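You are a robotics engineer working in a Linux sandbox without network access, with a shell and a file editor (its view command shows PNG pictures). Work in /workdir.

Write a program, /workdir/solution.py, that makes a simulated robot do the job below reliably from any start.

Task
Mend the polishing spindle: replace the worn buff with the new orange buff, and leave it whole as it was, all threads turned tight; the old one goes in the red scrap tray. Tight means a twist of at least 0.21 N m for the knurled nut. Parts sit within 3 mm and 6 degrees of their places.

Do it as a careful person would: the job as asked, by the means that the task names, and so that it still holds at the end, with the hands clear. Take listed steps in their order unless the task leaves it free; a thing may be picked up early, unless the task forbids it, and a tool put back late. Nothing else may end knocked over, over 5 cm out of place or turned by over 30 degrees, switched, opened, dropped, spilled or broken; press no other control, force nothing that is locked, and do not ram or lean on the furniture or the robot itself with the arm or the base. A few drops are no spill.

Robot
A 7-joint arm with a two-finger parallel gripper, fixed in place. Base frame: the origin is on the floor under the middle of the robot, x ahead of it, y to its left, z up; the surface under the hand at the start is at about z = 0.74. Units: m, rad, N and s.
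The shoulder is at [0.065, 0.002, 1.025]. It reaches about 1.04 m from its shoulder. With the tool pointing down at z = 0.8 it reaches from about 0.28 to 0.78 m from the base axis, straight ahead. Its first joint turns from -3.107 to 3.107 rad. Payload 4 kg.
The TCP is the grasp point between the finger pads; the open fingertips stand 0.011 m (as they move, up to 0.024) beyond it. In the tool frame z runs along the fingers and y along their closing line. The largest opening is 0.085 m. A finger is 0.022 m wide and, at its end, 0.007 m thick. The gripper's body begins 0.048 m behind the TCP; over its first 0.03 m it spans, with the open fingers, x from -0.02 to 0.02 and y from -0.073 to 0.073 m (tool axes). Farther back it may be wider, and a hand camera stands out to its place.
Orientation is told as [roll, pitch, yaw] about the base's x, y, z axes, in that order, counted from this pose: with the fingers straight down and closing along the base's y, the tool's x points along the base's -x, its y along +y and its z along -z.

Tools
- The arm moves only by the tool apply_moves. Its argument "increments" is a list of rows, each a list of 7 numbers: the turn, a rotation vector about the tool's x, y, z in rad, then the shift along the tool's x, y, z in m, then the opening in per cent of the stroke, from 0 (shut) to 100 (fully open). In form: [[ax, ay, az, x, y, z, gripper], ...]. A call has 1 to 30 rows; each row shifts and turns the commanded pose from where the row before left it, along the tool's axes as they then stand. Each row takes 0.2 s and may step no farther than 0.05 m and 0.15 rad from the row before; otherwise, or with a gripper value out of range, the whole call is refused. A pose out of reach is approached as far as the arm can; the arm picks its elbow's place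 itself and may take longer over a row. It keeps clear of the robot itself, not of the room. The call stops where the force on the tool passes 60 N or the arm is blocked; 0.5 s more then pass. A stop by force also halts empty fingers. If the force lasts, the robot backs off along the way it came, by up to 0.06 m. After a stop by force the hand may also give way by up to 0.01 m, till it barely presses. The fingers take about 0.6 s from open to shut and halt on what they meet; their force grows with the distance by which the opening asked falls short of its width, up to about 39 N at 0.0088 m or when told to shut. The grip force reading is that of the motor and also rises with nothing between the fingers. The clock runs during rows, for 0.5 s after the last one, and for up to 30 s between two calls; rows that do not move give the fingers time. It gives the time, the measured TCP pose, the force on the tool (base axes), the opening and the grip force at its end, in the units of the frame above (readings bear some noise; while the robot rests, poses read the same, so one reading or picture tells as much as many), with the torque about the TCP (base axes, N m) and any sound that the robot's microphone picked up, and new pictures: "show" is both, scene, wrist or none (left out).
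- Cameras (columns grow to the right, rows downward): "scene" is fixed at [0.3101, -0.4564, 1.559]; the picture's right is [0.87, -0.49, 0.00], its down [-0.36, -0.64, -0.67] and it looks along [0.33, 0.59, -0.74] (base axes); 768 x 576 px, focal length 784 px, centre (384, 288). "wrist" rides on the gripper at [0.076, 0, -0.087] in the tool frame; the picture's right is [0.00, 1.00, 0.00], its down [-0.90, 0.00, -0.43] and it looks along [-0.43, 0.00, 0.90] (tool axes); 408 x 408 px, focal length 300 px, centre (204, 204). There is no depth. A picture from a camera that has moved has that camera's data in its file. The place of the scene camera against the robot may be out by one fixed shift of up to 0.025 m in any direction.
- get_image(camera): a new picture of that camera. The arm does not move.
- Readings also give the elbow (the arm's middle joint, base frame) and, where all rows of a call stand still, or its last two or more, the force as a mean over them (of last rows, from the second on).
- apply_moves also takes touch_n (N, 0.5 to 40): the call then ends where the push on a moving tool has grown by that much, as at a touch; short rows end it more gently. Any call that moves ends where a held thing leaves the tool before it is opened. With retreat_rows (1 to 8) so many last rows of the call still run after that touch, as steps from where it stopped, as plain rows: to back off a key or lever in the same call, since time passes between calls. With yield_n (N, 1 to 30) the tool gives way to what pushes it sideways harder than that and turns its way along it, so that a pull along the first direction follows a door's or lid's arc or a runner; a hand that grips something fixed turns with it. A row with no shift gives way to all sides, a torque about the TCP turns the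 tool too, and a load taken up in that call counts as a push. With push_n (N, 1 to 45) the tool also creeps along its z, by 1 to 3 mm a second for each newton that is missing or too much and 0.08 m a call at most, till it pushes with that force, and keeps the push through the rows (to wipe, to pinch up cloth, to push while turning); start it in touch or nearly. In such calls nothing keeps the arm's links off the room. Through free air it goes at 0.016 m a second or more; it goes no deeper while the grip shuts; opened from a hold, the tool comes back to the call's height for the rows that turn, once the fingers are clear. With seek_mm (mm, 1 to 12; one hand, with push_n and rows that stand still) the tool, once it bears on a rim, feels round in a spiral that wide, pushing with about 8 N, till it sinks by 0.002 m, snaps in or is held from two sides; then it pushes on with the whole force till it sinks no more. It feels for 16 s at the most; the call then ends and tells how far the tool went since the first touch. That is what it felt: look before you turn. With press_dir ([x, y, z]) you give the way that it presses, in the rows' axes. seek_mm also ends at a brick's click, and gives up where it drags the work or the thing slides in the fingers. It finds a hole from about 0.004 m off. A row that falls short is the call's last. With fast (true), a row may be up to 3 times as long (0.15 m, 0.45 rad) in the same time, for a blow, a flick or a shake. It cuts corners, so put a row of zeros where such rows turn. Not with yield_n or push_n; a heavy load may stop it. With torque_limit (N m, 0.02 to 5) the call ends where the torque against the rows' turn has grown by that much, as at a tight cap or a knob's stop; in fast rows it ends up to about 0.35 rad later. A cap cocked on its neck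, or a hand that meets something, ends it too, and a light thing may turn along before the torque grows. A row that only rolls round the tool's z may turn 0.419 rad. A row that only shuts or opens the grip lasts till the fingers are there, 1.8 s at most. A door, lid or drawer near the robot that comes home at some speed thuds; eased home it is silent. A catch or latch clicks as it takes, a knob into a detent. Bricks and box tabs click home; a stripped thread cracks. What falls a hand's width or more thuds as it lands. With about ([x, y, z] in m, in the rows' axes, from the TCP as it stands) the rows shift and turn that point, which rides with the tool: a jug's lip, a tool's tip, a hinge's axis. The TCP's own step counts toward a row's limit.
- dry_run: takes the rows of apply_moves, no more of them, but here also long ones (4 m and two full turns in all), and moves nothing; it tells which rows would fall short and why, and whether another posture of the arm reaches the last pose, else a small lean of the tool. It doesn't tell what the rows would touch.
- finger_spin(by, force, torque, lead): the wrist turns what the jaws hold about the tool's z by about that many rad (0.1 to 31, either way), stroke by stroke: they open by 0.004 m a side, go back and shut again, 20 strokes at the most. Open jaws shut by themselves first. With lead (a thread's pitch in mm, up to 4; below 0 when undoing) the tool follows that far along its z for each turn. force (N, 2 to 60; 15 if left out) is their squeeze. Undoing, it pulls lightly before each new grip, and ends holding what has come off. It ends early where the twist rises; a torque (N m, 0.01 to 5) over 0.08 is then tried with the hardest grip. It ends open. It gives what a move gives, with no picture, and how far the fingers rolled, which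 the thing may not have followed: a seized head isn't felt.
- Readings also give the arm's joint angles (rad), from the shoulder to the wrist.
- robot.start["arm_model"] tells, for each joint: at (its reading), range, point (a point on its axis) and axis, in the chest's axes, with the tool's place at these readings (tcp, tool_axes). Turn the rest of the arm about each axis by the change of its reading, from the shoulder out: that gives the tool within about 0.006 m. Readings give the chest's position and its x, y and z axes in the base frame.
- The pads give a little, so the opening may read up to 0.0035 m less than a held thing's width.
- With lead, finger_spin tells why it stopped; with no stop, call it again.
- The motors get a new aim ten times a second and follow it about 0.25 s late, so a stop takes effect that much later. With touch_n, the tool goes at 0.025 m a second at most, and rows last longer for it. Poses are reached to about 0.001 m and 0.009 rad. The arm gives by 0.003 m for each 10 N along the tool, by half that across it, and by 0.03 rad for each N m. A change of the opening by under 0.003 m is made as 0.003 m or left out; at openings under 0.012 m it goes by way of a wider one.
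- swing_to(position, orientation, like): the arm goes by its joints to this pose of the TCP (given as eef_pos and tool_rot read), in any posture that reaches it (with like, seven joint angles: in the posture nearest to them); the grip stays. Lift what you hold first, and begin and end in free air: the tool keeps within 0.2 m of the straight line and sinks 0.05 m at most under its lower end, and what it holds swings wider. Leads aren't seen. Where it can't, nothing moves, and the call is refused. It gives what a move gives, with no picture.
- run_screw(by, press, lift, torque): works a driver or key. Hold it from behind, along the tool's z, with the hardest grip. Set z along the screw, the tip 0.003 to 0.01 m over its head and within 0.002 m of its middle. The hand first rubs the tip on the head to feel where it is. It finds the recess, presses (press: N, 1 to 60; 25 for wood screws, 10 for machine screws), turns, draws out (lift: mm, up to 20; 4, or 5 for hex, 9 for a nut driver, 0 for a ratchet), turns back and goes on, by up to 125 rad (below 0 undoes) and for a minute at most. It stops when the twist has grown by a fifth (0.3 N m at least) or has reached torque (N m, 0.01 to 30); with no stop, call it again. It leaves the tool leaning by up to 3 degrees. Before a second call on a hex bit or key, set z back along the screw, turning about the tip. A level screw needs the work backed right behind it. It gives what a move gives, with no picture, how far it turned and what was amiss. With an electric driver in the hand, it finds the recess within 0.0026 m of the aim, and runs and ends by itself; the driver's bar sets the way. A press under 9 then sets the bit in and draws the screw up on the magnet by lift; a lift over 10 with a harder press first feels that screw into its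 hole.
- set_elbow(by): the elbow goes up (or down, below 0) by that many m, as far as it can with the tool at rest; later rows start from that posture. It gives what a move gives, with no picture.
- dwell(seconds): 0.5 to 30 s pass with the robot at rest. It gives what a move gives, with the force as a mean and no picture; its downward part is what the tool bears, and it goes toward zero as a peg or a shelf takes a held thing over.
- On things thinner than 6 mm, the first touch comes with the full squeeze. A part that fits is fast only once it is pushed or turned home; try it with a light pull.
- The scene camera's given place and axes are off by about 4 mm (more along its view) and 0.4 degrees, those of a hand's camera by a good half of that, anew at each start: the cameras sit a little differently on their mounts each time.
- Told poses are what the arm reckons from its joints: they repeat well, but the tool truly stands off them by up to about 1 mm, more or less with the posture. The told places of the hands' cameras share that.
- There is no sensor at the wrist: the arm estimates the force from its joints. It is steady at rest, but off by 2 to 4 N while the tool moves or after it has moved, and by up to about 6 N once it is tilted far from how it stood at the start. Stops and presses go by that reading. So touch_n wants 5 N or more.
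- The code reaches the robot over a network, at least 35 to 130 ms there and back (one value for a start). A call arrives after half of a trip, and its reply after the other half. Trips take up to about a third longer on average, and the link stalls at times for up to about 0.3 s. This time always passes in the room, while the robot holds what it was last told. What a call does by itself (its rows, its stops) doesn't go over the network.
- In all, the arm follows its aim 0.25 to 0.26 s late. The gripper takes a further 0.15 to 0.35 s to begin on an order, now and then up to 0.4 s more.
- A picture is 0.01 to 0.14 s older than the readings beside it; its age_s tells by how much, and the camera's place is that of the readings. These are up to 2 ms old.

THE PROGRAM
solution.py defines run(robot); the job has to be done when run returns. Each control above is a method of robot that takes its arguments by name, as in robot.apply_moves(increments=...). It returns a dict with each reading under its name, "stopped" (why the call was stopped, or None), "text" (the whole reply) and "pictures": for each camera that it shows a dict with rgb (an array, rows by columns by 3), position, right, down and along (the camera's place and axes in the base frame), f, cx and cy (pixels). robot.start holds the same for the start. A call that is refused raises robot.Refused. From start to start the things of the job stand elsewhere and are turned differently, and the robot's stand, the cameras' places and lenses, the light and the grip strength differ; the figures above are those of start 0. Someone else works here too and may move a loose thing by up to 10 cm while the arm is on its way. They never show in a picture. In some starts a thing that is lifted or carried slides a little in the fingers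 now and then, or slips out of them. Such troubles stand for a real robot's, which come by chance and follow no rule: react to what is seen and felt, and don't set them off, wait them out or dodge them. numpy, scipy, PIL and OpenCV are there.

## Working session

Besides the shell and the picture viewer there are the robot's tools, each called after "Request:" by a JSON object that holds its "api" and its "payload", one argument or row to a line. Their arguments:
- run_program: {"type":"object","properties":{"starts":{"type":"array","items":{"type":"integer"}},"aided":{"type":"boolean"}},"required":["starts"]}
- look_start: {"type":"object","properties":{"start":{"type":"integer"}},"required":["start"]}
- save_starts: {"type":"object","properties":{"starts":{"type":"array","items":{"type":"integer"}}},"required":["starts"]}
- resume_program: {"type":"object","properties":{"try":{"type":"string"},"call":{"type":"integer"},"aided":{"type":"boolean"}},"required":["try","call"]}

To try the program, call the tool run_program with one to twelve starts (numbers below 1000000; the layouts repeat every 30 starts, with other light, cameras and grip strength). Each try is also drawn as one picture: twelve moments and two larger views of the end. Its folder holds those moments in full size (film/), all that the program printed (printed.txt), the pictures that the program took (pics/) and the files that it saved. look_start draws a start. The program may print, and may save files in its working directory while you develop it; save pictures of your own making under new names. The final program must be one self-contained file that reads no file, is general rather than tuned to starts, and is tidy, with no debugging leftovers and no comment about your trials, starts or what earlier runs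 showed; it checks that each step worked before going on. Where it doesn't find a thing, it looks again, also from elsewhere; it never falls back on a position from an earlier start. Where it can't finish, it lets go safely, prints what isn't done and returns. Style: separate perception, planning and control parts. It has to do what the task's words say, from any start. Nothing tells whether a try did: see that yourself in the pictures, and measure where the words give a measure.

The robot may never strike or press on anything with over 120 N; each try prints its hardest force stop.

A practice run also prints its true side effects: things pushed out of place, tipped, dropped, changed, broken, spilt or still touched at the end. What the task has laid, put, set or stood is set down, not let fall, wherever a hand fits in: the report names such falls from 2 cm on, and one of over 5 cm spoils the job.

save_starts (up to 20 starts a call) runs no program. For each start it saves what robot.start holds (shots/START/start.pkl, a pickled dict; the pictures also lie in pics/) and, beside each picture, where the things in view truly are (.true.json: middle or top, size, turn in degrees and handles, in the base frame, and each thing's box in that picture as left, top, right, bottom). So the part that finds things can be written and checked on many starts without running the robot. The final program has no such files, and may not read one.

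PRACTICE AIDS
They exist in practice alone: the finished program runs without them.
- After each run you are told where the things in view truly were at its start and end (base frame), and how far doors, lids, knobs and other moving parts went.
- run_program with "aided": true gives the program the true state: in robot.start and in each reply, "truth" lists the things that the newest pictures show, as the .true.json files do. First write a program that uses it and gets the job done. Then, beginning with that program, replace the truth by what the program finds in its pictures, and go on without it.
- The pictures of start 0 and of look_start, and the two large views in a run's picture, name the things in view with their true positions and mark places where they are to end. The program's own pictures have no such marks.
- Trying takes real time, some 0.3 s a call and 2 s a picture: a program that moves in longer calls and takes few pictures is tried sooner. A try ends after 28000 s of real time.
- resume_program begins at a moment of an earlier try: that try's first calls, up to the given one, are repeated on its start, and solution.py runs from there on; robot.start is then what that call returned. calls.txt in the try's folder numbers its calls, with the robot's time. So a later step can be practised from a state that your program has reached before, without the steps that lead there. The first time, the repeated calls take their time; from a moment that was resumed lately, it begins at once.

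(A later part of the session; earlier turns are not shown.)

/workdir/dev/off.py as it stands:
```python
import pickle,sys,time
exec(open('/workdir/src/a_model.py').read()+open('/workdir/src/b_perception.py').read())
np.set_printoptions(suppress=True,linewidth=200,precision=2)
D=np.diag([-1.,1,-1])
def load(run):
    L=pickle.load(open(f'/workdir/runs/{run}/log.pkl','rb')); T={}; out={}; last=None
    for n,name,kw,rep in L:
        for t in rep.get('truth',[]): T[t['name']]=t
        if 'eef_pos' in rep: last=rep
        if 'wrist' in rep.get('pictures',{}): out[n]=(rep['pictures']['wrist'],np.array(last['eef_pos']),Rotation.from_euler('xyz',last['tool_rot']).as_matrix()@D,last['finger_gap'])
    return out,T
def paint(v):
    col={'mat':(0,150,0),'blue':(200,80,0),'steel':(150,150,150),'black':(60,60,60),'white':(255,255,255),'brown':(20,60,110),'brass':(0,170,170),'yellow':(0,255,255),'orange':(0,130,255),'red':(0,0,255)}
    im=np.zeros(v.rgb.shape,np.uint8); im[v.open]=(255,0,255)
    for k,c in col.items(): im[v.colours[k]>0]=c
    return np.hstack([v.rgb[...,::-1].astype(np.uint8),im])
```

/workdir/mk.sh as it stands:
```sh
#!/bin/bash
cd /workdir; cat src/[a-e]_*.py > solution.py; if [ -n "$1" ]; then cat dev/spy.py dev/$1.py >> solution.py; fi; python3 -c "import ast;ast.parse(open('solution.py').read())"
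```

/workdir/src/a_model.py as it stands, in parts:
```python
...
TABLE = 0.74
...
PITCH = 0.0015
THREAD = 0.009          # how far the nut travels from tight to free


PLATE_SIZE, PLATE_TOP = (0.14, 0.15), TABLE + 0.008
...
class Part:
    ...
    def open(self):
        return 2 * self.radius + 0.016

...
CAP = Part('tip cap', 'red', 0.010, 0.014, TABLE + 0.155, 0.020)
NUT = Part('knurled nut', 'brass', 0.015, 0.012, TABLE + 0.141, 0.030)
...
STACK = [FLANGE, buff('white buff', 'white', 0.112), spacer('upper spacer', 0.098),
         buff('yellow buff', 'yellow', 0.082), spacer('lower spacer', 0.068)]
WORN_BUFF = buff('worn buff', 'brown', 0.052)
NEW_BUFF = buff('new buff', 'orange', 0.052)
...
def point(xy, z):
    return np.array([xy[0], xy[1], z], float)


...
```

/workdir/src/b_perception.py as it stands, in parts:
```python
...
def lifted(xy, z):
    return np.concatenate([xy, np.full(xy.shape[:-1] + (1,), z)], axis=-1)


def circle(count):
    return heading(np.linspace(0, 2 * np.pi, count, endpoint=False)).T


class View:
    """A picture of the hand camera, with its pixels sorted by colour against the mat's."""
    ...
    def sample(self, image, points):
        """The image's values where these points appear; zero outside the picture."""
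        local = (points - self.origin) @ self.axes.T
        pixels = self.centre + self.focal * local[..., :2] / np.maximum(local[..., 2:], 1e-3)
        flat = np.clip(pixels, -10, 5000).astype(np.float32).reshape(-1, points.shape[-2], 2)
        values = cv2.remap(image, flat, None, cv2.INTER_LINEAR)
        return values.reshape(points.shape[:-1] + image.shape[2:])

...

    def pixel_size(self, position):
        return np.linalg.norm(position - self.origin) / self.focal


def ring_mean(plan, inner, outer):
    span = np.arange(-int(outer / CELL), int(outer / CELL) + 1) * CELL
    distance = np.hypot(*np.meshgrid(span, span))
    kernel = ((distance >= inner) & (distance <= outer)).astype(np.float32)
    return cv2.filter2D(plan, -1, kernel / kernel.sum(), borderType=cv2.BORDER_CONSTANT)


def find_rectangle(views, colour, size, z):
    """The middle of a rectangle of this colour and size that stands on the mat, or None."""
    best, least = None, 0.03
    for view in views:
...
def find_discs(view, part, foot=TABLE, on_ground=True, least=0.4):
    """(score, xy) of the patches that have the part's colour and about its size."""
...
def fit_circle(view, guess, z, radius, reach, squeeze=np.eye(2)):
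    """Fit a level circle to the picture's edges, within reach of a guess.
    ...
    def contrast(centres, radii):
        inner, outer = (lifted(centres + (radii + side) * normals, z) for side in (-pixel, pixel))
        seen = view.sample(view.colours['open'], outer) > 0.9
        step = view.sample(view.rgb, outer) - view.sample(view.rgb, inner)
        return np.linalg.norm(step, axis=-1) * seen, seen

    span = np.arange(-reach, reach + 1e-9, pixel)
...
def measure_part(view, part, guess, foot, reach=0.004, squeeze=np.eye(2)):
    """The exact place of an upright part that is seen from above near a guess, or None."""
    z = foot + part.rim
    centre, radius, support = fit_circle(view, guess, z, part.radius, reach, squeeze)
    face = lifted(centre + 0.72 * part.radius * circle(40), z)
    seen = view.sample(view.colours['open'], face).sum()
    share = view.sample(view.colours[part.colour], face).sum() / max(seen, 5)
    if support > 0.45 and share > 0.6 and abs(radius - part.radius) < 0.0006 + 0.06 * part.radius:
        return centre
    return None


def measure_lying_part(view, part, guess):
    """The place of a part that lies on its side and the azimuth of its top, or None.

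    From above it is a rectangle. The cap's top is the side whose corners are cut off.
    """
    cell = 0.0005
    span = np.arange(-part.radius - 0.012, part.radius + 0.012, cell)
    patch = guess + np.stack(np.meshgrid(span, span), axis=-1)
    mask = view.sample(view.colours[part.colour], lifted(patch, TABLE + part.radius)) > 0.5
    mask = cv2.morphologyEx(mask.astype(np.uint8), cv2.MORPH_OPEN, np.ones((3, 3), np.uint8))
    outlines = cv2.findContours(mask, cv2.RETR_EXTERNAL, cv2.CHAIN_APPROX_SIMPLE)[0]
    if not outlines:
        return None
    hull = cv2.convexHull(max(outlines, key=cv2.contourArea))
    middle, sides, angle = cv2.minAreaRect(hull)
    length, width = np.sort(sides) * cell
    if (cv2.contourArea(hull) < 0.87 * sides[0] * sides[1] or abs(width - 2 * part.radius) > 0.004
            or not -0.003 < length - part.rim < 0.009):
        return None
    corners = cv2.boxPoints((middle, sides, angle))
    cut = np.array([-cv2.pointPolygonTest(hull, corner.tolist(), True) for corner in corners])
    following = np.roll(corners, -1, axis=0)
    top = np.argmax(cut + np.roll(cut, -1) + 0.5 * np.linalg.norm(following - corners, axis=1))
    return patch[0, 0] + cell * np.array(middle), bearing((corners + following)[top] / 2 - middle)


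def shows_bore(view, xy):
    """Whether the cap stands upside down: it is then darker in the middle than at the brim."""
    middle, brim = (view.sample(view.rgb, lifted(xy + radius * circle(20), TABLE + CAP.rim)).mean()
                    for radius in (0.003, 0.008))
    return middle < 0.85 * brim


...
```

```bash
cd /workdir && cat > dev/o5.py <<'E'
exec(open('/workdir/dev/off.py').read())
P,T=load('029_start12'); tint=View(*P[min(P)],np.zeros(3)).mat_tint
print([k for k in P if k>380])
print({k:(t['centre'],t.get('tilt')) for k,t in T.items()})
v=View(*P[418],np.zeros(3),tint)
print(find_discs(v,STACK[2],least=0.1))
im=paint(v); cv2.imwrite('/workdir/dev/v.png',cv2.resize(im,None,fx=1.6,fy=1.6,interpolation=cv2.INTER_NEAREST))
E
python3 dev/o5.py
```

```text
[388, 390, 410, 412, 414, 418, 422, 425, 427, 429]Traceback (most recent call last):
  File "/workdir/dev/o5.py", line 4, in <module>
    print({k:(t['centre'],t.get('tilt')) for k,t in T.items()})
              ~^^^^^^^^^^
KeyError: 'centre'
```

View /workdir/dev/v.png

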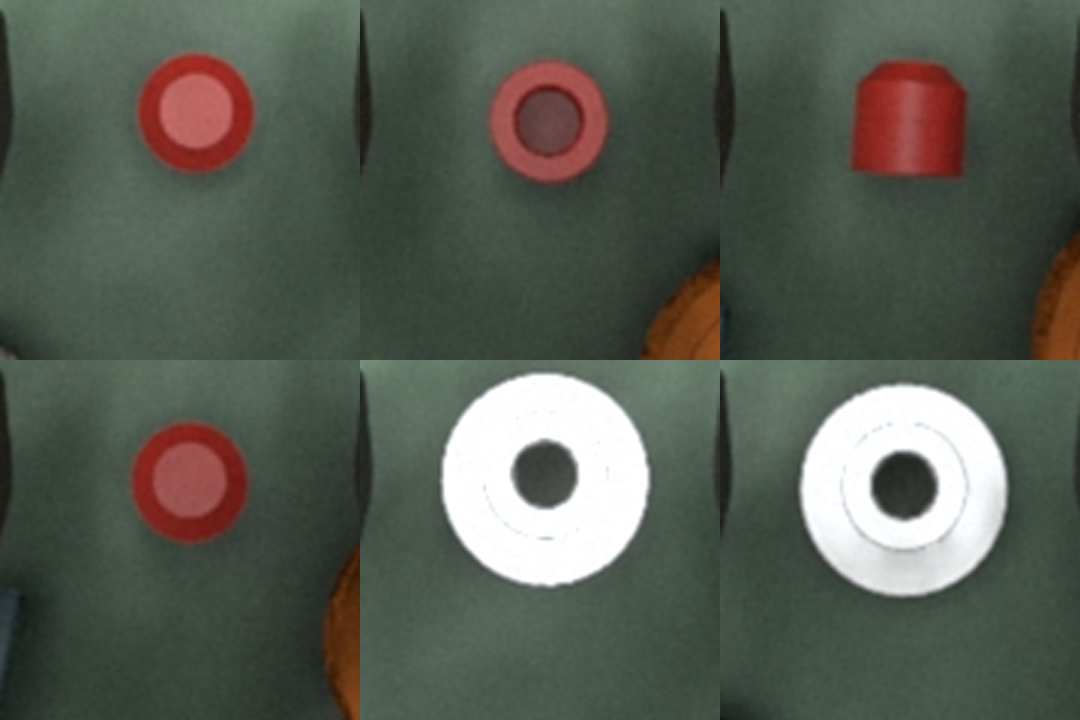

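```bash
cd /workdir && sed -i "s/t\['centre'\]/t.get('centre')/" dev/o5.py && python3 dev/o5.py
```

```text
[388, 390, 410, 412, 414, 418, 422, 425, 427, 429]
{'new orange buff': ([0.695, -0.04, 0.8], 0), 'yellow buff': ([0.695, -0.04, 0.83], 0), 'black spacer': ([0.606, 0.164, 0.753], 90), 'white buff': ([0.542, 0.014, 0.748], 0), 'steel flange': ([0.541, 0.135, 0.746], 0), 'knurled nut': ([0.622, 0.143, 0.746], 0), 'red tip cap': ([0.589, 0.079, 0.749], 0), 'worn buff': ([0.75, 0.181, 0.752], 0), 'red scrap tray': (None, None), 'scrap tray': ([0.755, 0.18, 0.754], 0), 'leaflet': ([1.007, -0.138, 0.873], 0), 'red tape gun': ([0.669, -0.566, 0.769], 0)}
[(0.5110824108123779, array([0.61, 0.16])), (0.35435760021209717, array([0.71, 0.16])), (0.3072223365306854, array([0.69, 0.19])), (0.2026161253452301, array([0.56, 0.05])), (0.10192926973104477, array([0.59, 0.08]))]
```

View /workdir/dev/v.png

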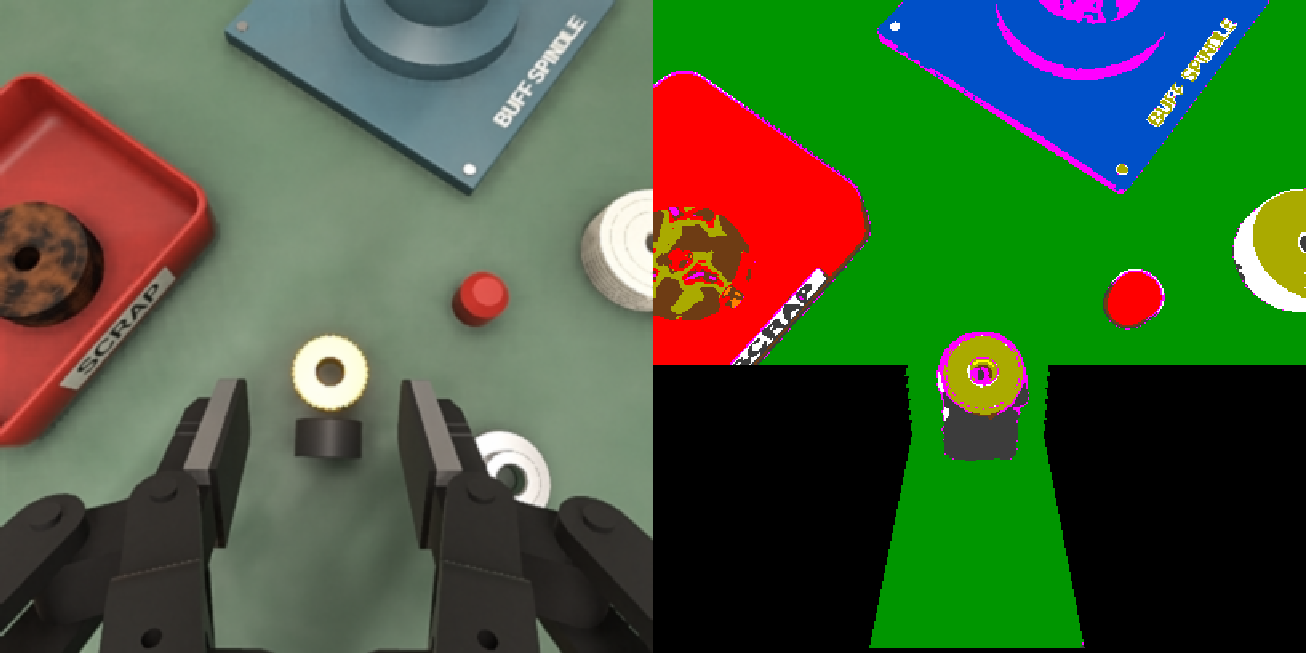

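```bash
cd /workdir && cp -r src /tmp/src_bak_0730 && python3 - <<'E'
import re
p='src/b_perception.py'; s=open(p).read()
# view.contrast
s=s.replace('''    def pixel_size(self, position):
        return np.linalg.norm(position - self.origin) / self.focal
''','''    def pixel_size(self, position):
        return np.linalg.norm(position - self.origin) / self.focal

    def contrast(self, points, offsets):
        """The change of colour across points, from side to side, and whether they are in sight."""
        seen = self.sample(self.colours['open'], points + offsets) > 0.9
        step = self.sample(self.rgb, points + offsets) - self.sample(self.rgb, points - offsets)
        return np.linalg.norm(step, axis=-1) * seen, seen

    def share(self, colour, points):
        """The share of the points in sight that have this colour."""
        seen = self.sample(self.colours['open'], points).sum()
        return self.sample(self.colours[colour], points).sum() / max(seen, 5)
''')
s=s.replace('''        inner, outer = (lifted(centres + (radii + side) * normals, z) for side in (-pixel, pixel))
        seen = view.sample(view.colours['open'], outer) > 0.9
        step = view.sample(view.rgb, outer) - view.sample(view.rgb, inner)
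        return np.linalg.norm(step, axis=-1) * seen, seen
''','''        return view.contrast(lifted(centres + radii * normals, z), lifted(pixel * normals, 0.0))
''')
s=s.replace('''    face = lifted(centre + 0.72 * part.radius * circle(40), z)
    seen = view.sample(view.colours['open'], face).sum()
    share = view.sample(view.colours[part.colour], face).sum() / max(seen, 5)
''','''    share = view.share(part.colour, lifted(centre + 0.72 * part.radius * circle(40), z))
''')
a=s.index('def measure_lying_part'); b=s.index('def shows_bore')
s=s[:a]+'''def side_outline(part):
    """Points and outward normals of what is seen from above of a part whose axis lies along x."""
    length, crown = (CAP_HEIGHT, CAP_CROWN) if part is CAP else (part.rim, part.radius)
    ends = [(x, radius * np.cos(angle), radius * np.sin(angle), sign, 0, 0)
            for x, radius, sign in ((0, part.radius, -1), (length, crown, 1))
            for angle in np.arccos(np.linspace(-0.9, 0.9, 10))]
    sides = [(x, sign * part.radius, 0, 0, sign, 0)
             for x in part.rim * np.linspace(0.05, 0.95, 8) for sign in (-1, 1)]
    return np.hsplit(np.array(ends + sides) - [length / 2, 0, 0, 0, 0, 0], 2)


def measure_lying_part(view, part, guess):
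    """The place of a part that lies on its side near a guess and the azimuth of its top, or None."""
    z = TABLE + part.radius
    pixel = view.pixel_size(point(guess, z))
    outline, normals = side_outline(part)
    span = np.arange(-0.006, 0.006, 1.5 * pixel)
    centres = lifted(guess + np.stack(np.meshgrid(span, span), axis=-1).reshape(-1, 1, 2), z)
    best, found = 0.0, None
    for top in np.radians(np.arange(0, 360, 5)):
        turn = Rotation.from_euler('z', top).as_matrix().T
        strength, _ = view.contrast(centres + outline @ turn, 1.5 * pixel * normals @ turn)
        score = np.sqrt(np.minimum(strength, 60)).mean(axis=-1)
        place = score.argmax()
        if score[place] > best:
            share = view.share(part.colour, centres[place] + 0.7 * outline @ turn)
            best, found = score[place], (centres[place, 0, :2], top, (strength[place] > 15).mean(), share)
    return found + (best,)


'''+s[b:]
open(p,'w').write(s)
p='src/a_model.py'; s=open(p).read()
s=s.replace('''THREAD = 0.009          # how far the nut travels from tight to free

''','''THREAD = 0.009          # how far the nut travels from tight to free
CAP_HEIGHT, CAP_CROWN = 0.018, 0.006
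''')
open(p,'w').write(s)
E
cat > dev/o5.py <<'E'
exec(open('/workdir/dev/off.py').read())
def both(run,k,part,near):
    P,T=load(run); tint=View(*P[min(P)],np.zeros(3)).mat_tint
    v=View(*P[k],np.zeros(3),tint)
    for sc,g in find_discs(v,part,least=0.25):
        if np.linalg.norm(g-near)<0.03:
            t=time.time(); r=measure_lying_part(v,part,g); t=time.time()-t
            print(run,k,part.name,'disc %.2f'%sc,g*1e3,'lying',r[0]*1e3,np.degrees(r[1]).round(),np.round(r[2:],2),'%.2fs'%t,'circle',np.round(fit_circle(v,g,TABLE+part.rim,part.radius,0.004)[1:],4),measure_part(v,part,g,TABLE))
for k,near in ((11,(.495,.137)),(13,(.495,.137)),(29,(.488,-.112)),(31,(.488,-.112)),(47,(.494,-.101)),(49,(.494,-.101))): both('031_start19',k,CAP,np.array(near))
both('029_start12',418,STACK[2],np.array([.608,.166]))
both('029_start12',418,NUT,np.array([.622,.143]))
E
python3 dev/o5.py
```

```text
031_start19 11 tip cap disc 1.00 [494. 134.] lying [493.76 134.72] 100.0 [0.89 1.   6.74] 0.05s circle [0.01 1.  ] [0.49 0.13]
031_start19 13 tip cap disc 1.00 [494. 134.] lying [494.53 133.71] 0.0 [0.83 1.   6.6 ] 0.07s circle [0.01 1.  ] [0.49 0.13]
031_start19 29 tip cap disc 1.00 [ 486. -114.] lying [ 487.71 -113.26] 350.0 [0.92 1.   6.46] 0.05s circle [0.01 1.  ] [ 0.49 -0.11]
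031_start19 31 tip cap disc 0.99 [ 486. -114.] lying [ 487.34 -114.29] 15.0 [0.89 1.   6.52] 0.06s circle [0.01 0.99] [ 0.49 -0.11]
031_start19 47 tip cap disc 0.98 [ 492. -102.] lying [ 492.73 -103.19] 275.0 [1.   1.   7.19] 0.05s circle [0.01 0.5 ] [ 0.49 -0.1 ]
031_start19 49 tip cap disc 0.97 [ 492. -102.] lying [ 492.51 -103.12] 275.0 [1.  1.  7.4] 0.07s circle [0.01 0.46] [ 0.49 -0.1 ]
029_start12 418 upper spacer disc 0.51 [610. 164.] lying [606.85 165.59] 125.0 [0.92 1.   6.75] 0.05s circle [0.01 0.42] None
029_start12 418 knurled nut disc 0.70 [622. 144.] lying [621.71 144.66] 310.0 [0.72 0.88 5.84] 0.05s circle [0.01 1.  ] [0.62 0.14]
```

```bash
cd /workdir && cat > dev/o6.py <<'E'
exec(open('/workdir/dev/off.py').read())
import glob,re,collections
parts={p.name:p for p in [CAP,NUT,*STACK,WORN_BUFF,NEW_BUFF]}
res=collections.defaultdict(list)
for d in sorted(glob.glob('/workdir/runs/02[5689]_start*')):
    run=d.split('/')[-1]; P,T=load(run); L=open(d+'/trace.txt').read().split('\n')
    n0=min(P); tint=View(*P[n0],np.zeros(3)).mat_tint
    for i,l in enumerate(L):
        m=re.match(r'>> look_for (.*) \[\s*(\S+)\s+(\S+?)\s*\]',l)
        if not m or not L[i+2].startswith('<< look_for'): continue
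        n=int(re.match(r'#(\d+)',L[i-1])[1])+1; part=parts[m[1]]; near=np.array([float(m[2]),float(m[3])])
        for k in (n,n+2):
            if k not in P: continue
            v=View(*P[k],np.array([0,0,-0.004]),tint)
            sp=[xy for _, xy in find_discs(v, part, least=0.25) if np.linalg.norm(xy - near) < 0.03]
            if not sp: print('nodisc',run,k,part.name,near,[(round(s,2),xy) for s,xy in find_discs(v, part, least=0.1)]); continue
            c=fit_circle(v,sp[0],TABLE+part.rim,part.radius,0.004); r=measure_lying_part(v,part,sp[0])
            res[part.name].append((c[2],r[2],r[3]))
            if c[2]<0.75 or measure_part(v,part,sp[0],TABLE) is None: print(run,k,part.name,c,r)
for k,v in res.items():
    v=np.array(v); print(k,len(v),'circle',np.percentile(v[:,0],[0,5,50]),'lying',np.percentile(v[:,1],[50,95,100]))
E
python3 dev/o6.py
```

```text
025_start1 265 lower spacer (array([0.54, 0.28]), np.float64(0.01336122514363467), np.float64(0.5777777777777777)) (array([0.53, 0.29]), np.float64(0.6981317007977318), np.float64(0.3611111111111111), np.float32(0.5826552), np.float32(3.6059027))
025_start1 267 lower spacer (array([0.54, 0.28]), np.float64(0.01313450234845617), np.float64(0.5888888888888889)) (array([0.54, 0.28]), np.float64(1.5707963267948966), np.float64(0.4166666666666667), np.float32(0.98065865), np.float32(3.7435358))
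025_start2 271 lower spacer (array([0.51, 0.21]), np.float64(0.01306091202005733), np.float64(0.6555555555555556)) (array([0.51, 0.21]), np.float64(1.2217304763960306), np.float64(0.4444444444444444), np.float32(0.96831596), np.float32(4.209652))
025_start3 265 lower spacer (array([0.46, 0.21]), np.float64(0.013307385575679846), np.float64(0.6333333333333333)) (array([0.46, 0.21]), np.float64(4.101523742186674), np.float64(0.5555555555555556), np.float32(1.0), np.float32(3.9284184))
025_start3 267 lower spacer (array([0.46, 0.21]), np.float64(0.013355416944129636), np.float64(0.6666666666666666)) (array([0.46, 0.21]), np.float64(1.0471975511965976), np.float64(0.4166666666666667), np.float32(0.93375653), np.float32(3.5884035))
025_start4 257 lower spacer (array([0.54, 0.28]), np.float64(0.013048027003495935), np.float64(0.7222222222222222)) (array([0.54, 0.29]), np.float64(2.530727415391778), np.float64(0.4722222222222222), np.float32(0.9166667), np.float32(3.630806))
025_start4 307 upper spacer (array([0.41, 0.22]), np.float64(0.012885290441668406), np.float64(0.7333333333333333)) (array([0.41, 0.22]), np.float64(1.6580627893946132), np.float64(0.4166666666666667), np.float32(0.96728516), np.float32(3.5466104))
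025_start4 309 upper spacer (array([0.41, 0.22]), np.float64(0.012798970367127748), np.float64(0.6555555555555556)) (array([0.41, 0.22]), np.float64(1.7453292519943295), np.float64(0.4444444444444444), np.float32(1.0), np.float32(3.548549))
026_start4 273 lower spacer (array([0.54, 0.28]), np.float64(0.013055673552608785), np.float64(0.6555555555555556)) (array([0.55, 0.29]), np.float64(0.7853981633974483), np.float64(0.4444444444444444), np.float32(0.8619792), np.float32(3.4360554))
026_start4 330 upper spacer (array([0.41, 0.22]), np.float64(0.01283439870829312), np.float64(0.7444444444444445)) (array([0.41, 0.22]), np.float64(4.71238898038469), np.float64(0.4166666666666667), np.float32(0.9852431), np.float32(3.5662367))
026_start4 332 upper spacer (array([0.41, 0.22]), np.float64(0.012758942036033383), np.float64(0.6888888888888889)) (array([0.41, 0.22]), np.float64(0.7853981633974483), np.float64(0.3055555555555556), np.float32(0.96514213), np.float32(3.5012255))
026_start6 274 lower spacer (array([0.58, 0.28]), np.float64(0.012979111898041717), np.float64(0.7444444444444445)) (array([0.58, 0.28]), np.float64(4.4505895925855405), np.float64(0.5), np.float32(1.0), np.float32(3.885164))
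026_start6 328 upper spacer (array([0.48, 0.15]), np.float64(0.013025991399848537), np.float64(0.7444444444444445)) (array([0.48, 0.16]), np.float64(1.5707963267948966), np.float64(0.4444444444444444), np.float32(1.0), np.float32(3.7959087))
026_start6 330 upper spacer (array([0.48, 0.15]), np.float64(0.012630001584667162), np.float64(0.7222222222222222)) (array([0.48, 0.15]), np.float64(5.934119456780721), np.float64(0.4444444444444444), np.float32(1.0), np.float32(3.6424158))
026_start7 323 upper spacer (array([0.41, 0.22]), np.float64(0.012983710673235034), np.float64(0.7444444444444445)) (array([0.4 , 0.22]), np.float64(2.705260340591211), np.float64(0.5), np.float32(0.98269314), np.float32(4.1447735))
026_start7 325 upper spacer (array([0.41, 0.22]), np.float64(0.012843273440022363), np.float64(0.7111111111111111)) (array([0.41, 0.22]), np.float64(0.6981317007977318), np.float64(0.4166666666666667), np.float32(0.9626736), np.float32(3.6977692))
026_start8 292 lower spacer (array([0.33, 0.18]), np.float64(0.01290314082924517), np.float64(0.7444444444444445)) (array([0.33, 0.18]), np.float64(0.8726646259971648), np.float64(0.3888888888888889), np.float32(0.9791667), np.float32(3.5130742))
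026_start9 268 lower spacer (array([0.52, 0.3 ]), np.float64(0.013326912521401146), np.float64(0.7)) (array([0.51, 0.3 ]), np.float64(0.6108652381980153), np.float64(0.3055555555555556), np.float32(0.53526473), np.float32(3.8257833))
026_start9 328 upper spacer (array([0.41, 0.23]), np.float64(0.013172524991028242), np.float64(0.7111111111111111)) (array([0.4 , 0.23]), np.float64(2.356194490192345), np.float64(0.2777777777777778), np.float32(0.6666667), np.float32(3.5687418))
nodisc 028_start12 371 white buff [0.54 0.01] [(0.66, array([ 0.49, -0.04])), (0.16, array([ 0.61, -0.05])), (0.11, array([ 0.65, -0.01]))]
028_start14 310 lower spacer (array([0.45, 0.31]), np.float64(0.01343646742481729), np.float64(0.7222222222222222)) (array([0.45, 0.31]), np.float64(4.363323129985824), np.float64(0.4166666666666667), np.float32(0.99647355), np.float32(3.9073114))
028_start14 312 lower spacer (array([0.45, 0.31]), np.float64(0.012864983791744982), np.float64(0.6444444444444445)) (array([0.45, 0.31]), np.float64(0.7853981633974483), np.float64(0.4722222222222222), np.float32(0.9166667), np.float32(3.8394122))
028_start14 374 upper spacer (array([0.53, 0.3 ]), np.float64(0.013184738577805383), np.float64(0.7111111111111111)) (array([0.53, 0.3 ]), np.float64(0.9599310885968813), np.float64(0.5277777777777778), np.float32(0.98255754), np.float32(4.224398))
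028_start15 292 lower spacer (array([ 0.5 , -0.07]), np.float64(0.013088958914343638), np.float64(0.7333333333333333)) (array([ 0.5 , -0.06]), np.float64(1.3962634015954636), np.float64(0.3888888888888889), np.float32(1.0), np.float32(3.555859))
028_start15 294 lower spacer (array([ 0.5 , -0.07]), np.float64(0.012903276215428722), np.float64(0.6666666666666666)) (array([ 0.5 , -0.06]), np.float64(0.4363323129985824), np.float64(0.4444444444444444), np.float32(1.0), np.float32(3.5886586))
028_start15 348 upper spacer (array([ 0.56, -0.02]), np.float64(0.012921935500231303), np.float64(0.6555555555555556)) (array([ 0.55, -0.02]), np.float64(0.17453292519943295), np.float64(0.4444444444444444), np.float32(0.9444444), np.float32(3.7441008))
028_start15 350 upper spacer (array([ 0.56, -0.02]), np.float64(0.012707664577141207), np.float64(0.7444444444444445)) (array([ 0.56, -0.02]), np.float64(0.2617993877991494), np.float64(0.4444444444444444), np.float32(1.0), np.float32(3.4190874))
028_start16 299 lower spacer (array([0.49, 0.4 ]), np.float64(0.012830738027607865), np.float64(0.6555555555555556)) (array([0.49, 0.4 ]), np.float64(0.6108652381980153), np.float64(0.25), np.float32(0.47976345), np.float32(3.5196195))
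028_start16 360 upper spacer (array([0.41, 0.09]), np.float64(0.012958560948137543), np.float64(0.7333333333333333)) (array([0.41, 0.09]), np.float64(1.3962634015954636), np.float64(0.2777777777777778), np.float32(1.0), np.float32(3.4253807))
028_start18 279 lower spacer (array([0.36, 0.21]), np.float64(0.013105384370299126), np.float64(0.7333333333333333)) (array([0.36, 0.21]), np.float64(0.8726646259971648), np.float64(0.5), np.float32(0.9383681), np.float32(3.913147))
028_start18 281 lower spacer (array([0.36, 0.21]), np.float64(0.013040588206395535), np.float64(0.7222222222222222)) (array([0.36, 0.22]), np.float64(4.4505895925855405), np.float64(0.5277777777777778), np.float32(0.96571183), np.float32(3.8394313))
028_start5 283 lower spacer (array([0.41, 0.21]), np.float64(0.013025594901300156), np.float64(0.7444444444444445)) (array([0.41, 0.2 ]), np.float64(1.3962634015954636), np.float64(0.4722222222222222), np.float32(0.9713542), np.float32(3.6796732))
028_start5 339 upper spacer (array([0.48, 0.21]), np.float64(0.013018811323449972), np.float64(0.7333333333333333)) (array([0.49, 0.21]), np.float64(4.014257279586958), np.float64(0.5), np.float32(1.0), np.float32(3.885297))
029_start10 323 lower spacer (array([0.54, 0.24]), np.float64(0.012705330586618753), np.float64(0.5777777777777777)) (array([0.54, 0.24]), np.float64(4.101523742186674), np.float64(0.5277777777777778), np.float32(0.8961046), np.float32(3.8748846))
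029_start10 380 upper spacer (array([ 0.46, -0.05]), np.float64(0.012709565390027256), np.float64(0.7)) (array([ 0.46, -0.04]), np.float64(1.6580627893946132), np.float64(0.3888888888888889), np.float32(1.0), np.float32(3.580633))
029_start13 278 lower spacer (array([ 0.5, -0. ]), np.float64(0.013052169318740824), np.float64(0.7111111111111111)) (array([0.5, 0. ]), np.float64(1.8325957145940461), np.float64(0.4444444444444444), np.float32(1.0), np.float32(3.7977638))
029_start17 336 upper spacer (array([0.48, 0.2 ]), np.float64(0.013304071622237125), np.float64(0.6777777777777778)) (array([0.48, 0.2 ]), np.float64(0.9599310885968813), np.float64(0.3333333333333333), np.float32(1.0), np.float32(3.429828))
029_start17 363 upper spacer (array([0.48, 0.21]), np.float64(0.01333265229500443), np.float64(0.7)) (array([0.48, 0.21]), np.float64(1.9198621771937625), np.float64(0.4444444444444444), np.float32(1.0), np.float32(3.6113946))
029_start17 365 upper spacer (array([0.48, 0.21]), np.float64(0.013391806456023905), np.float64(0.6666666666666666)) (array([0.49, 0.21]), np.float64(5.1487212933832724), np.float64(0.3611111111111111), np.float32(1.0), np.float32(3.5090253))
029_start19 348 upper spacer (array([0.41, 0.23]), np.float64(0.013036724292304323), np.float64(0.6888888888888889)) (array([0.41, 0.23]), np.float64(1.1344640137963142), np.float64(0.4166666666666667), np.float32(0.9722222), np.float32(3.5869348))
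029_start20 419 upper spacer (array([0.48, 0.24]), np.float64(0.013006339974029713), np.float64(0.7222222222222222)) (array([0.48, 0.24]), np.float64(3.839724354387525), np.float64(0.3611111111111111), np.float32(1.0), np.float32(3.3776097))
nodisc 029_start22 248 new buff [ 0.6  -0.16] [(0.78, array([ 0.63, -0.15]))]
nodisc 029_start22 250 new buff [ 0.6  -0.16] [(0.35, array([ 0.67, -0.12]))]
029_start22 401 upper spacer (array([0.5 , 0.03]), np.float64(0.012482068571835769), np.float64(0.7444444444444445)) (array([0.5 , 0.03]), np.float64(0.2617993877991494), np.float64(0.5833333333333334), np.float32(0.99728733), np.float32(4.3312125))
029_start23 282 lower spacer (array([0.46, 0.21]), np.float64(0.013291749553459253), np.float64(0.7)) (array([0.46, 0.21]), np.float64(1.4835298641951802), np.float64(0.5), np.float32(0.9800347), np.float32(3.8288553))
029_start24 290 lower spacer (array([0.34, 0.23]), np.float64(0.013230099289870338), np.float64(0.7444444444444445)) (array([0.34, 0.23]), np.float64(1.7453292519943295), np.float64(0.4722222222222222), np.float32(1.0), np.float32(3.6722493))
029_start24 346 upper spacer (array([0.48, 0.19]), np.float64(0.013207197336712913), np.float64(0.7444444444444445)) (array([0.49, 0.19]), np.float64(3.5779249665883754), np.float64(0.4444444444444444), np.float32(1.0), np.float32(3.672045))
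029_start24 348 upper spacer (array([0.48, 0.19]), np.float64(0.013348941398204302), np.float64(0.7333333333333333)) (array([0.48, 0.19]), np.float64(3.6651914291880923), np.float64(0.4722222222222222), np.float32(1.0), np.float32(3.8317287))
new buff 58 circle [0.98 0.99 1.  ] lying [0.47 0.67 0.75]
lower spacer 51 circle [0.58 0.61 0.76] lying [0.47 0.56 0.58]
yellow buff 62 circle [0.99 1.   1.  ] lying [0.47 0.64 0.69]
upper spacer 54 circle [0.66 0.67 0.76] lying [0.46 0.58 0.64]
white buff 52 circle [0.99 1.   1.  ] lying [0.5  0.64 0.67]
steel flange 48 circle [0.99 0.99 1.  ] lying [0.67 0.82 0.86]
knurled nut 45 circle [0.87 0.89 0.97] lying [0.72 0.86 0.89]
tip cap 44 circle [0.97 0.98 1.  ] lying [0.89 0.92 0.97]
```

```bash
cd /workdir && python3 - <<'E'
p='src/b_perception.py'; s=open(p).read()
a=s.index('    best, found = 0.0, None\n    for top'); b=s.index('def shows_bore')
s=s[:a]+'''    fits = []
    for top in np.radians(np.arange(0, 360, 5)):
        turn = Rotation.from_euler('z', top).as_matrix().T
        strength, _ = view.contrast(centres + outline @ turn, 1.5 * pixel * normals @ turn)
        score = np.sqrt(np.minimum(strength, 60)).mean(axis=-1)
        place = score.argmax()
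        share = view.share(part.colour, centres[place] + 0.7 * outline @ turn)
        fits.append((score[place], top, centres[place, 0, :2], (strength[place] > 15).mean(), share))
    _, top, centre, support, share = max(fits)
    roundness = fit_circle(view, guess, TABLE + part.rim, part.radius, 0.004)[2]
    return (centre, top) if support > max(0.7, roundness + 0.2) and share > 0.6 else None


'''+s[b:]
s=s.replace("return middle < 0.85 * brim","return middle < brim")
open(p,'w').write(s)
E
python3 dev/o4.py
```

```text
028_start12 371 white buff None None
029_start22 248 new buff None None
029_start22 250 new buff None None
{'new buff': {'ok': 58, 'none': 2}, 'lower spacer': {'ok': 51}, 'yellow buff': {'ok': 62}, 'upper spacer': {'ok': 54}, 'white buff': {'ok': 52, 'none': 1}, 'steel flange': {'ok': 48}, 'knurled nut': {'ok': 45}, 'tip cap': {'ok': 44}}
[np.float32(1.67), np.float32(1.68), np.float32(1.68), np.float32(1.69), np.float32(1.7), np.float32(1.7), np.float32(1.71), np.float32(1.72), np.float32(1.72), np.float32(1.72), np.float32(1.72), np.float32(1.73), np.float32(1.73), np.float32(1.73), np.float32(1.74), np.float32(1.74), np.float32(1.74), np.float32(1.74), np.float32(1.75), np.float32(1.75), np.float32(1.75), np.float32(1.75), np.float32(1.75), np.float32(1.76), np.float32(1.76), np.float32(1.76), np.float32(1.76), np.float32(1.76), np.float32(1.76), np.float32(1.76), np.float32(1.76), np.float32(1.77), np.float32(1.78), np.float32(1.78), np.float32(1.78), np.float32(1.79), np.float32(1.79), np.float32(1.79), np.float32(1.79), np.float32(1.79), np.float32(1.79), np.float32(1.8), np.float32(1.81), np.float32(1.84)]
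11 [493.75 134.03] None 1.7425323
13 [494.23 133.85] None 1.7889502
29 [ 486.63 -113.35] -0.2288394275103576 0.6372262
31 [ 486.77 -114.11] -0.23027542586055952 0.723339
47 [ 492.73 -103.19] 4.799655442984406 1.3566111
49 [ 492.51 -103.12] 4.799655442984406 1.3788834
(array([0.61, 0.17]), np.float64(5.323254218582705))
```

```bash
cd /workdir && ./mk.sh t1
```

```text
(no output)
```

Request:
{"api": "run_program", "payload": {
  "starts": [12,21,25,26,27,28,29],
  "aided": true
}}

```text
start 12: the program ran to its end; ended at 906 s after 486 calls; force stops 0; side effects: none; picture: runs/034_start12/film.png
truly, at the start (base frame, m): new orange buff middle [0.814, -0.141, 0.748], turned 36.0 degrees; yellow buff middle [0.695, -0.04, 0.83], turned -90.0 degrees; black spacer middle [0.695, -0.04, 0.845], turned -90.0 degrees; white buff middle [0.695, -0.04, 0.86], turned -90.0 degrees; steel flange middle [0.695, -0.04, 0.874], turned -90.0 degrees; knurled nut middle [0.695, -0.04, 0.887], turned -90.0 degrees; red tip cap middle [0.695, -0.04, 0.905], turned -90.0 degrees; worn buff middle [0.695, -0.04, 0.8], turned -90.0 degrees; red scrap tray top [0.755, 0.18, 0.744], turned -90.0 degrees
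truly, at the end (base frame, m): new orange buff middle [0.695, -0.041, 0.8], turned 80.0 degrees; yellow buff middle [0.695, -0.04, 0.83], turned -88.0 degrees; white buff middle [0.695, -0.04, 0.86], turned -88.0 degrees; steel flange middle [0.695, -0.04, 0.874], turned -91.0 degrees; knurled nut middle [0.695, -0.04, 0.887], turned 147.0 degrees; red tip cap middle [0.695, -0.04, 0.905], turned -89.0 degrees; worn buff middle [0.751, 0.181, 0.752], turned -72.0 degrees; red scrap tray top [0.755, 0.18, 0.744], turned -90.0 degrees; scrap tray middle [0.755, 0.18, 0.754], turned -90.0 degrees

start 21: the program ran to its end; ended at 1111 s after 533 calls; force stops 0; side effects: none; picture: runs/034_start21/film.png
truly, at the start (base frame, m): new orange buff middle [0.616, -0.179, 0.748], turned -46.0 degrees; yellow buff middle [0.545, -0.04, 0.83], turned -90.0 degrees; white buff middle [0.545, -0.04, 0.86], turned -90.0 degrees; steel flange middle [0.545, -0.04, 0.874], turned -90.0 degrees; knurled nut middle [0.545, -0.04, 0.887], turned -90.0 degrees; red tip cap middle [0.545, -0.04, 0.905], turned -90.0 degrees; worn buff middle [0.545, -0.04, 0.8], turned -90.0 degrees; red scrap tray top [0.605, 0.18, 0.744], turned -90.0 degrees; red tape gun middle [0.519, -0.566, 0.769], turned 10.0 degrees
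truly, at the end (base frame, m): new orange buff middle [0.545, -0.04, 0.8], turned -3.0 degrees; yellow buff middle [0.545, -0.04, 0.83], turned -89.0 degrees; white buff middle [0.545, -0.04, 0.86], turned -90.0 degrees; steel flange middle [0.545, -0.04, 0.874], turned -91.0 degrees; knurled nut middle [0.545, -0.04, 0.887], turned 136.0 degrees; red tip cap middle [0.446, 0.086, 0.749], turned -75.0 degrees; worn buff middle [0.606, 0.183, 0.752], turned -67.0 degrees; red scrap tray top [0.605, 0.18, 0.744], turned -90.0 degrees; scrap tray middle [0.605, 0.18, 0.754], turned -90.0 degrees; leaflet middle [0.866, -0.088, 0.873], turned -89.0 degrees
Stopped: the nut does not come down tight. Not done: tighten the nut; put on the tip cap; check that the worn buff is still in the tray

start 25: the program ran to its end; ended at 920 s after 509 calls; force stops 0; side effects: none; picture: runs/034_start25/film.png
truly, at the start (base frame, m): new orange buff middle [0.671, -0.165, 0.748], turned -72.0 degrees; yellow buff middle [0.645, 0.01, 0.83], turned -90.0 degrees; white buff middle [0.645, 0.01, 0.86], turned -90.0 degrees; steel flange middle [0.645, 0.01, 0.874], turned -90.0 degrees; knurled nut middle [0.645, 0.01, 0.887], turned -90.0 degrees; red tip cap middle [0.645, 0.01, 0.905], turned -90.0 degrees; worn buff middle [0.645, 0.01, 0.8], turned -90.0 degrees; red scrap tray top [0.705, 0.23, 0.744], turned -90.0 degrees
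truly, at the end (base frame, m): new orange buff middle [0.645, 0.01, 0.8], turned -59.0 degrees; yellow buff middle [0.645, 0.01, 0.83], turned -84.0 degrees; white buff middle [0.645, 0.01, 0.86], turned -88.0 degrees; steel flange middle [0.645, 0.01, 0.874], turned -88.0 degrees; knurled nut middle [0.645, 0.01, 0.887], turned 145.0 degrees; red tip cap middle [0.645, 0.01, 0.905], turned -89.0 degrees; worn buff middle [0.702, 0.232, 0.752], turned -68.0 degrees; red scrap tray top [0.705, 0.23, 0.744], turned -90.0 degrees; scrap tray middle [0.705, 0.23, 0.754], turned -90.0 degrees

start 26: the program ran to its end; ended at 921 s after 504 calls; force stops 0; side effects: none; picture: runs/034_start26/film.png
truly, at the start (base frame, m): new orange buff middle [0.518, -0.103, 0.748], turned 173.0 degrees; yellow buff middle [0.495, 0.11, 0.83], turned -90.0 degrees; white buff middle [0.495, 0.11, 0.86], turned -90.0 degrees; steel flange middle [0.495, 0.11, 0.874], turned -90.0 degrees; knurled nut middle [0.495, 0.11, 0.887], turned -90.0 degrees; red tip cap middle [0.495, 0.11, 0.905], turned -90.0 degrees; worn buff middle [0.495, 0.11, 0.8], turned -90.0 degrees; red scrap tray top [0.555, 0.33, 0.744], turned -90.0 degrees; scrap tray middle [0.555, 0.33, 0.754], turned -90.0 degrees
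truly, at the end (base frame, m): new orange buff middle [0.495, 0.11, 0.8], turned 173.0 degrees; yellow buff middle [0.495, 0.11, 0.83], turned -94.0 degrees; white buff middle [0.495, 0.11, 0.86], turned -95.0 degrees; steel flange middle [0.495, 0.11, 0.874], turned -90.0 degrees; knurled nut middle [0.495, 0.11, 0.887], turned 146.0 degrees; red tip cap middle [0.495, 0.11, 0.905], turned -91.0 degrees; worn buff middle [0.554, 0.331, 0.752], turned -71.0 degrees; red scrap tray top [0.555, 0.33, 0.744], turned -90.0 degrees; scrap tray middle [0.555, 0.33, 0.754], turned -90.0 degrees

start 27: the program ran to its end; ended at 937 s after 503 calls; force stops 0; side effects: none; picture: runs/034_start27/film.png
truly, at the start (base frame, m): new orange buff middle [0.611, -0.143, 0.748], turned 177.0 degrees; yellow buff middle [0.545, 0.01, 0.83], turned -90.0 degrees; white buff middle [0.545, 0.01, 0.86], turned -90.0 degrees; steel flange middle [0.545, 0.01, 0.874], turned -90.0 degrees; knurled nut middle [0.545, 0.01, 0.887], turned -90.0 degrees; red tip cap middle [0.545, 0.01, 0.905], turned -90.0 degrees; worn buff middle [0.545, 0.01, 0.8], turned -90.0 degrees; red scrap tray top [0.605, 0.23, 0.744], turned -90.0 degrees
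truly, at the end (base frame, m): new orange buff middle [0.545, 0.01, 0.8], turned -169.0 degrees; yellow buff middle [0.545, 0.01, 0.83], turned -84.0 degrees; white buff middle [0.545, 0.01, 0.86], turned -88.0 degrees; steel flange middle [0.545, 0.01, 0.874], turned -89.0 degrees; knurled nut middle [0.545, 0.01, 0.887], turned 142.0 degrees; red tip cap middle [0.545, 0.01, 0.905], turned -88.0 degrees; worn buff middle [0.6, 0.231, 0.752], turned -69.0 degrees; red scrap tray top [0.605, 0.23, 0.744], turned -90.0 degrees; scrap tray middle [0.605, 0.23, 0.754], turned -90.0 degrees; leaflet middle [0.776, 0.043, 0.873], turned -90.0 degrees

start 28: the program ran to its end; ended at 1199 s after 707 calls; force stops 0; side effects: none; picture: runs/034_start28/film.png
truly, at the start (base frame, m): new orange buff middle [0.638, -0.074, 0.748], turned 177.0 degrees; yellow buff middle [0.595, 0.11, 0.83], turned -90.0 degrees; white buff middle [0.595, 0.11, 0.86], turned -90.0 degrees; steel flange middle [0.595, 0.11, 0.874], turned -90.0 degrees; knurled nut middle [0.595, 0.11, 0.887], turned -90.0 degrees; red tip cap middle [0.595, 0.11, 0.905], turned -90.0 degrees; worn buff middle [0.595, 0.11, 0.8], turned -90.0 degrees; red scrap tray top [0.655, 0.33, 0.744], turned -90.0 degrees
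truly, at the end (base frame, m): new orange buff middle [0.595, 0.11, 0.8], turned -167.0 degrees; yellow buff middle [0.595, 0.11, 0.83], turned -77.0 degrees; white buff middle [0.595, 0.11, 0.86], turned -145.0 degrees; steel flange middle [0.595, 0.11, 0.874], turned -92.0 degrees; knurled nut middle [0.595, 0.11, 0.887], turned 148.0 degrees; red tip cap middle [0.595, 0.11, 0.905], turned -92.0 degrees; worn buff middle [0.654, 0.331, 0.752], turned -76.0 degrees; red scrap tray top [0.655, 0.33, 0.744], turned -90.0 degrees; scrap tray middle [0.655, 0.33, 0.754], turned -90.0 degrees
truly, parts that move: brown carton left wall turns from 90 (shut) to 0 (open) degrees: 2 at the start, 2 to 2 on the way, 2 at the end; brown carton left top flap turns from 90 (shut) to 0 (open) degrees: 0 at the start, 0 to 0 on the way, 0 at the end; brown carton left bottom flap turns from 90 (shut) to 0 (open) degrees: 0 at the start, 0 to 0 on the way, 0 at the end; brown carton front top flap turns from 90 (shut) to 0 (open) degrees: 0 at the start, 0 to 0 on the way, 0 at the end; brown carton front bottom flap turns from 90 (shut) to 0 (open) degrees: 0 at the start, 0 to 0 on the way, 0 at the end; brown carton back wall turns from 90 (shut) to 0 (open) degrees: 178 at the start, 178 to 178 on the way, 178 at the end

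start 29: the program ran to its end; ended at 961 s after 493 calls; force stops 0; side effects: none; picture: runs/034_start29/film.png
truly, at the start (base frame, m): new orange buff middle [0.499, -0.248, 0.748], turned 168.0 degrees; yellow buff middle [0.545, -0.04, 0.83], turned -90.0 degrees; white buff middle [0.545, -0.04, 0.86], turned -90.0 degrees; steel flange middle [0.545, -0.04, 0.874], turned -90.0 degrees; knurled nut middle [0.545, -0.04, 0.887], turned -90.0 degrees; red tip cap middle [0.545, -0.04, 0.905], turned -90.0 degrees; worn buff middle [0.545, -0.04, 0.8], turned -90.0 degrees; red scrap tray top [0.605, 0.18, 0.744], turned -90.0 degrees
truly, at the end (base frame, m): new orange buff middle [0.545, -0.04, 0.8], turned 173.0 degrees; yellow buff middle [0.545, -0.04, 0.83], turned -89.0 degrees; white buff middle [0.545, -0.04, 0.86], turned -89.0 degrees; steel flange middle [0.545, -0.04, 0.874], turned -91.0 degrees; knurled nut middle [0.545, -0.04, 0.887], turned 135.0 degrees; red tip cap middle [0.545, -0.04, 0.905], turned -89.0 degrees; worn buff middle [0.604, 0.182, 0.752], turned -67.0 degrees; red scrap tray top [0.605, 0.18, 0.744], turned -90.0 degrees; scrap tray middle [0.605, 0.18, 0.754], turned -90.0 degrees; orange bung middle [0.725, 0.585, 0.756], turned -90.0 degrees
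```

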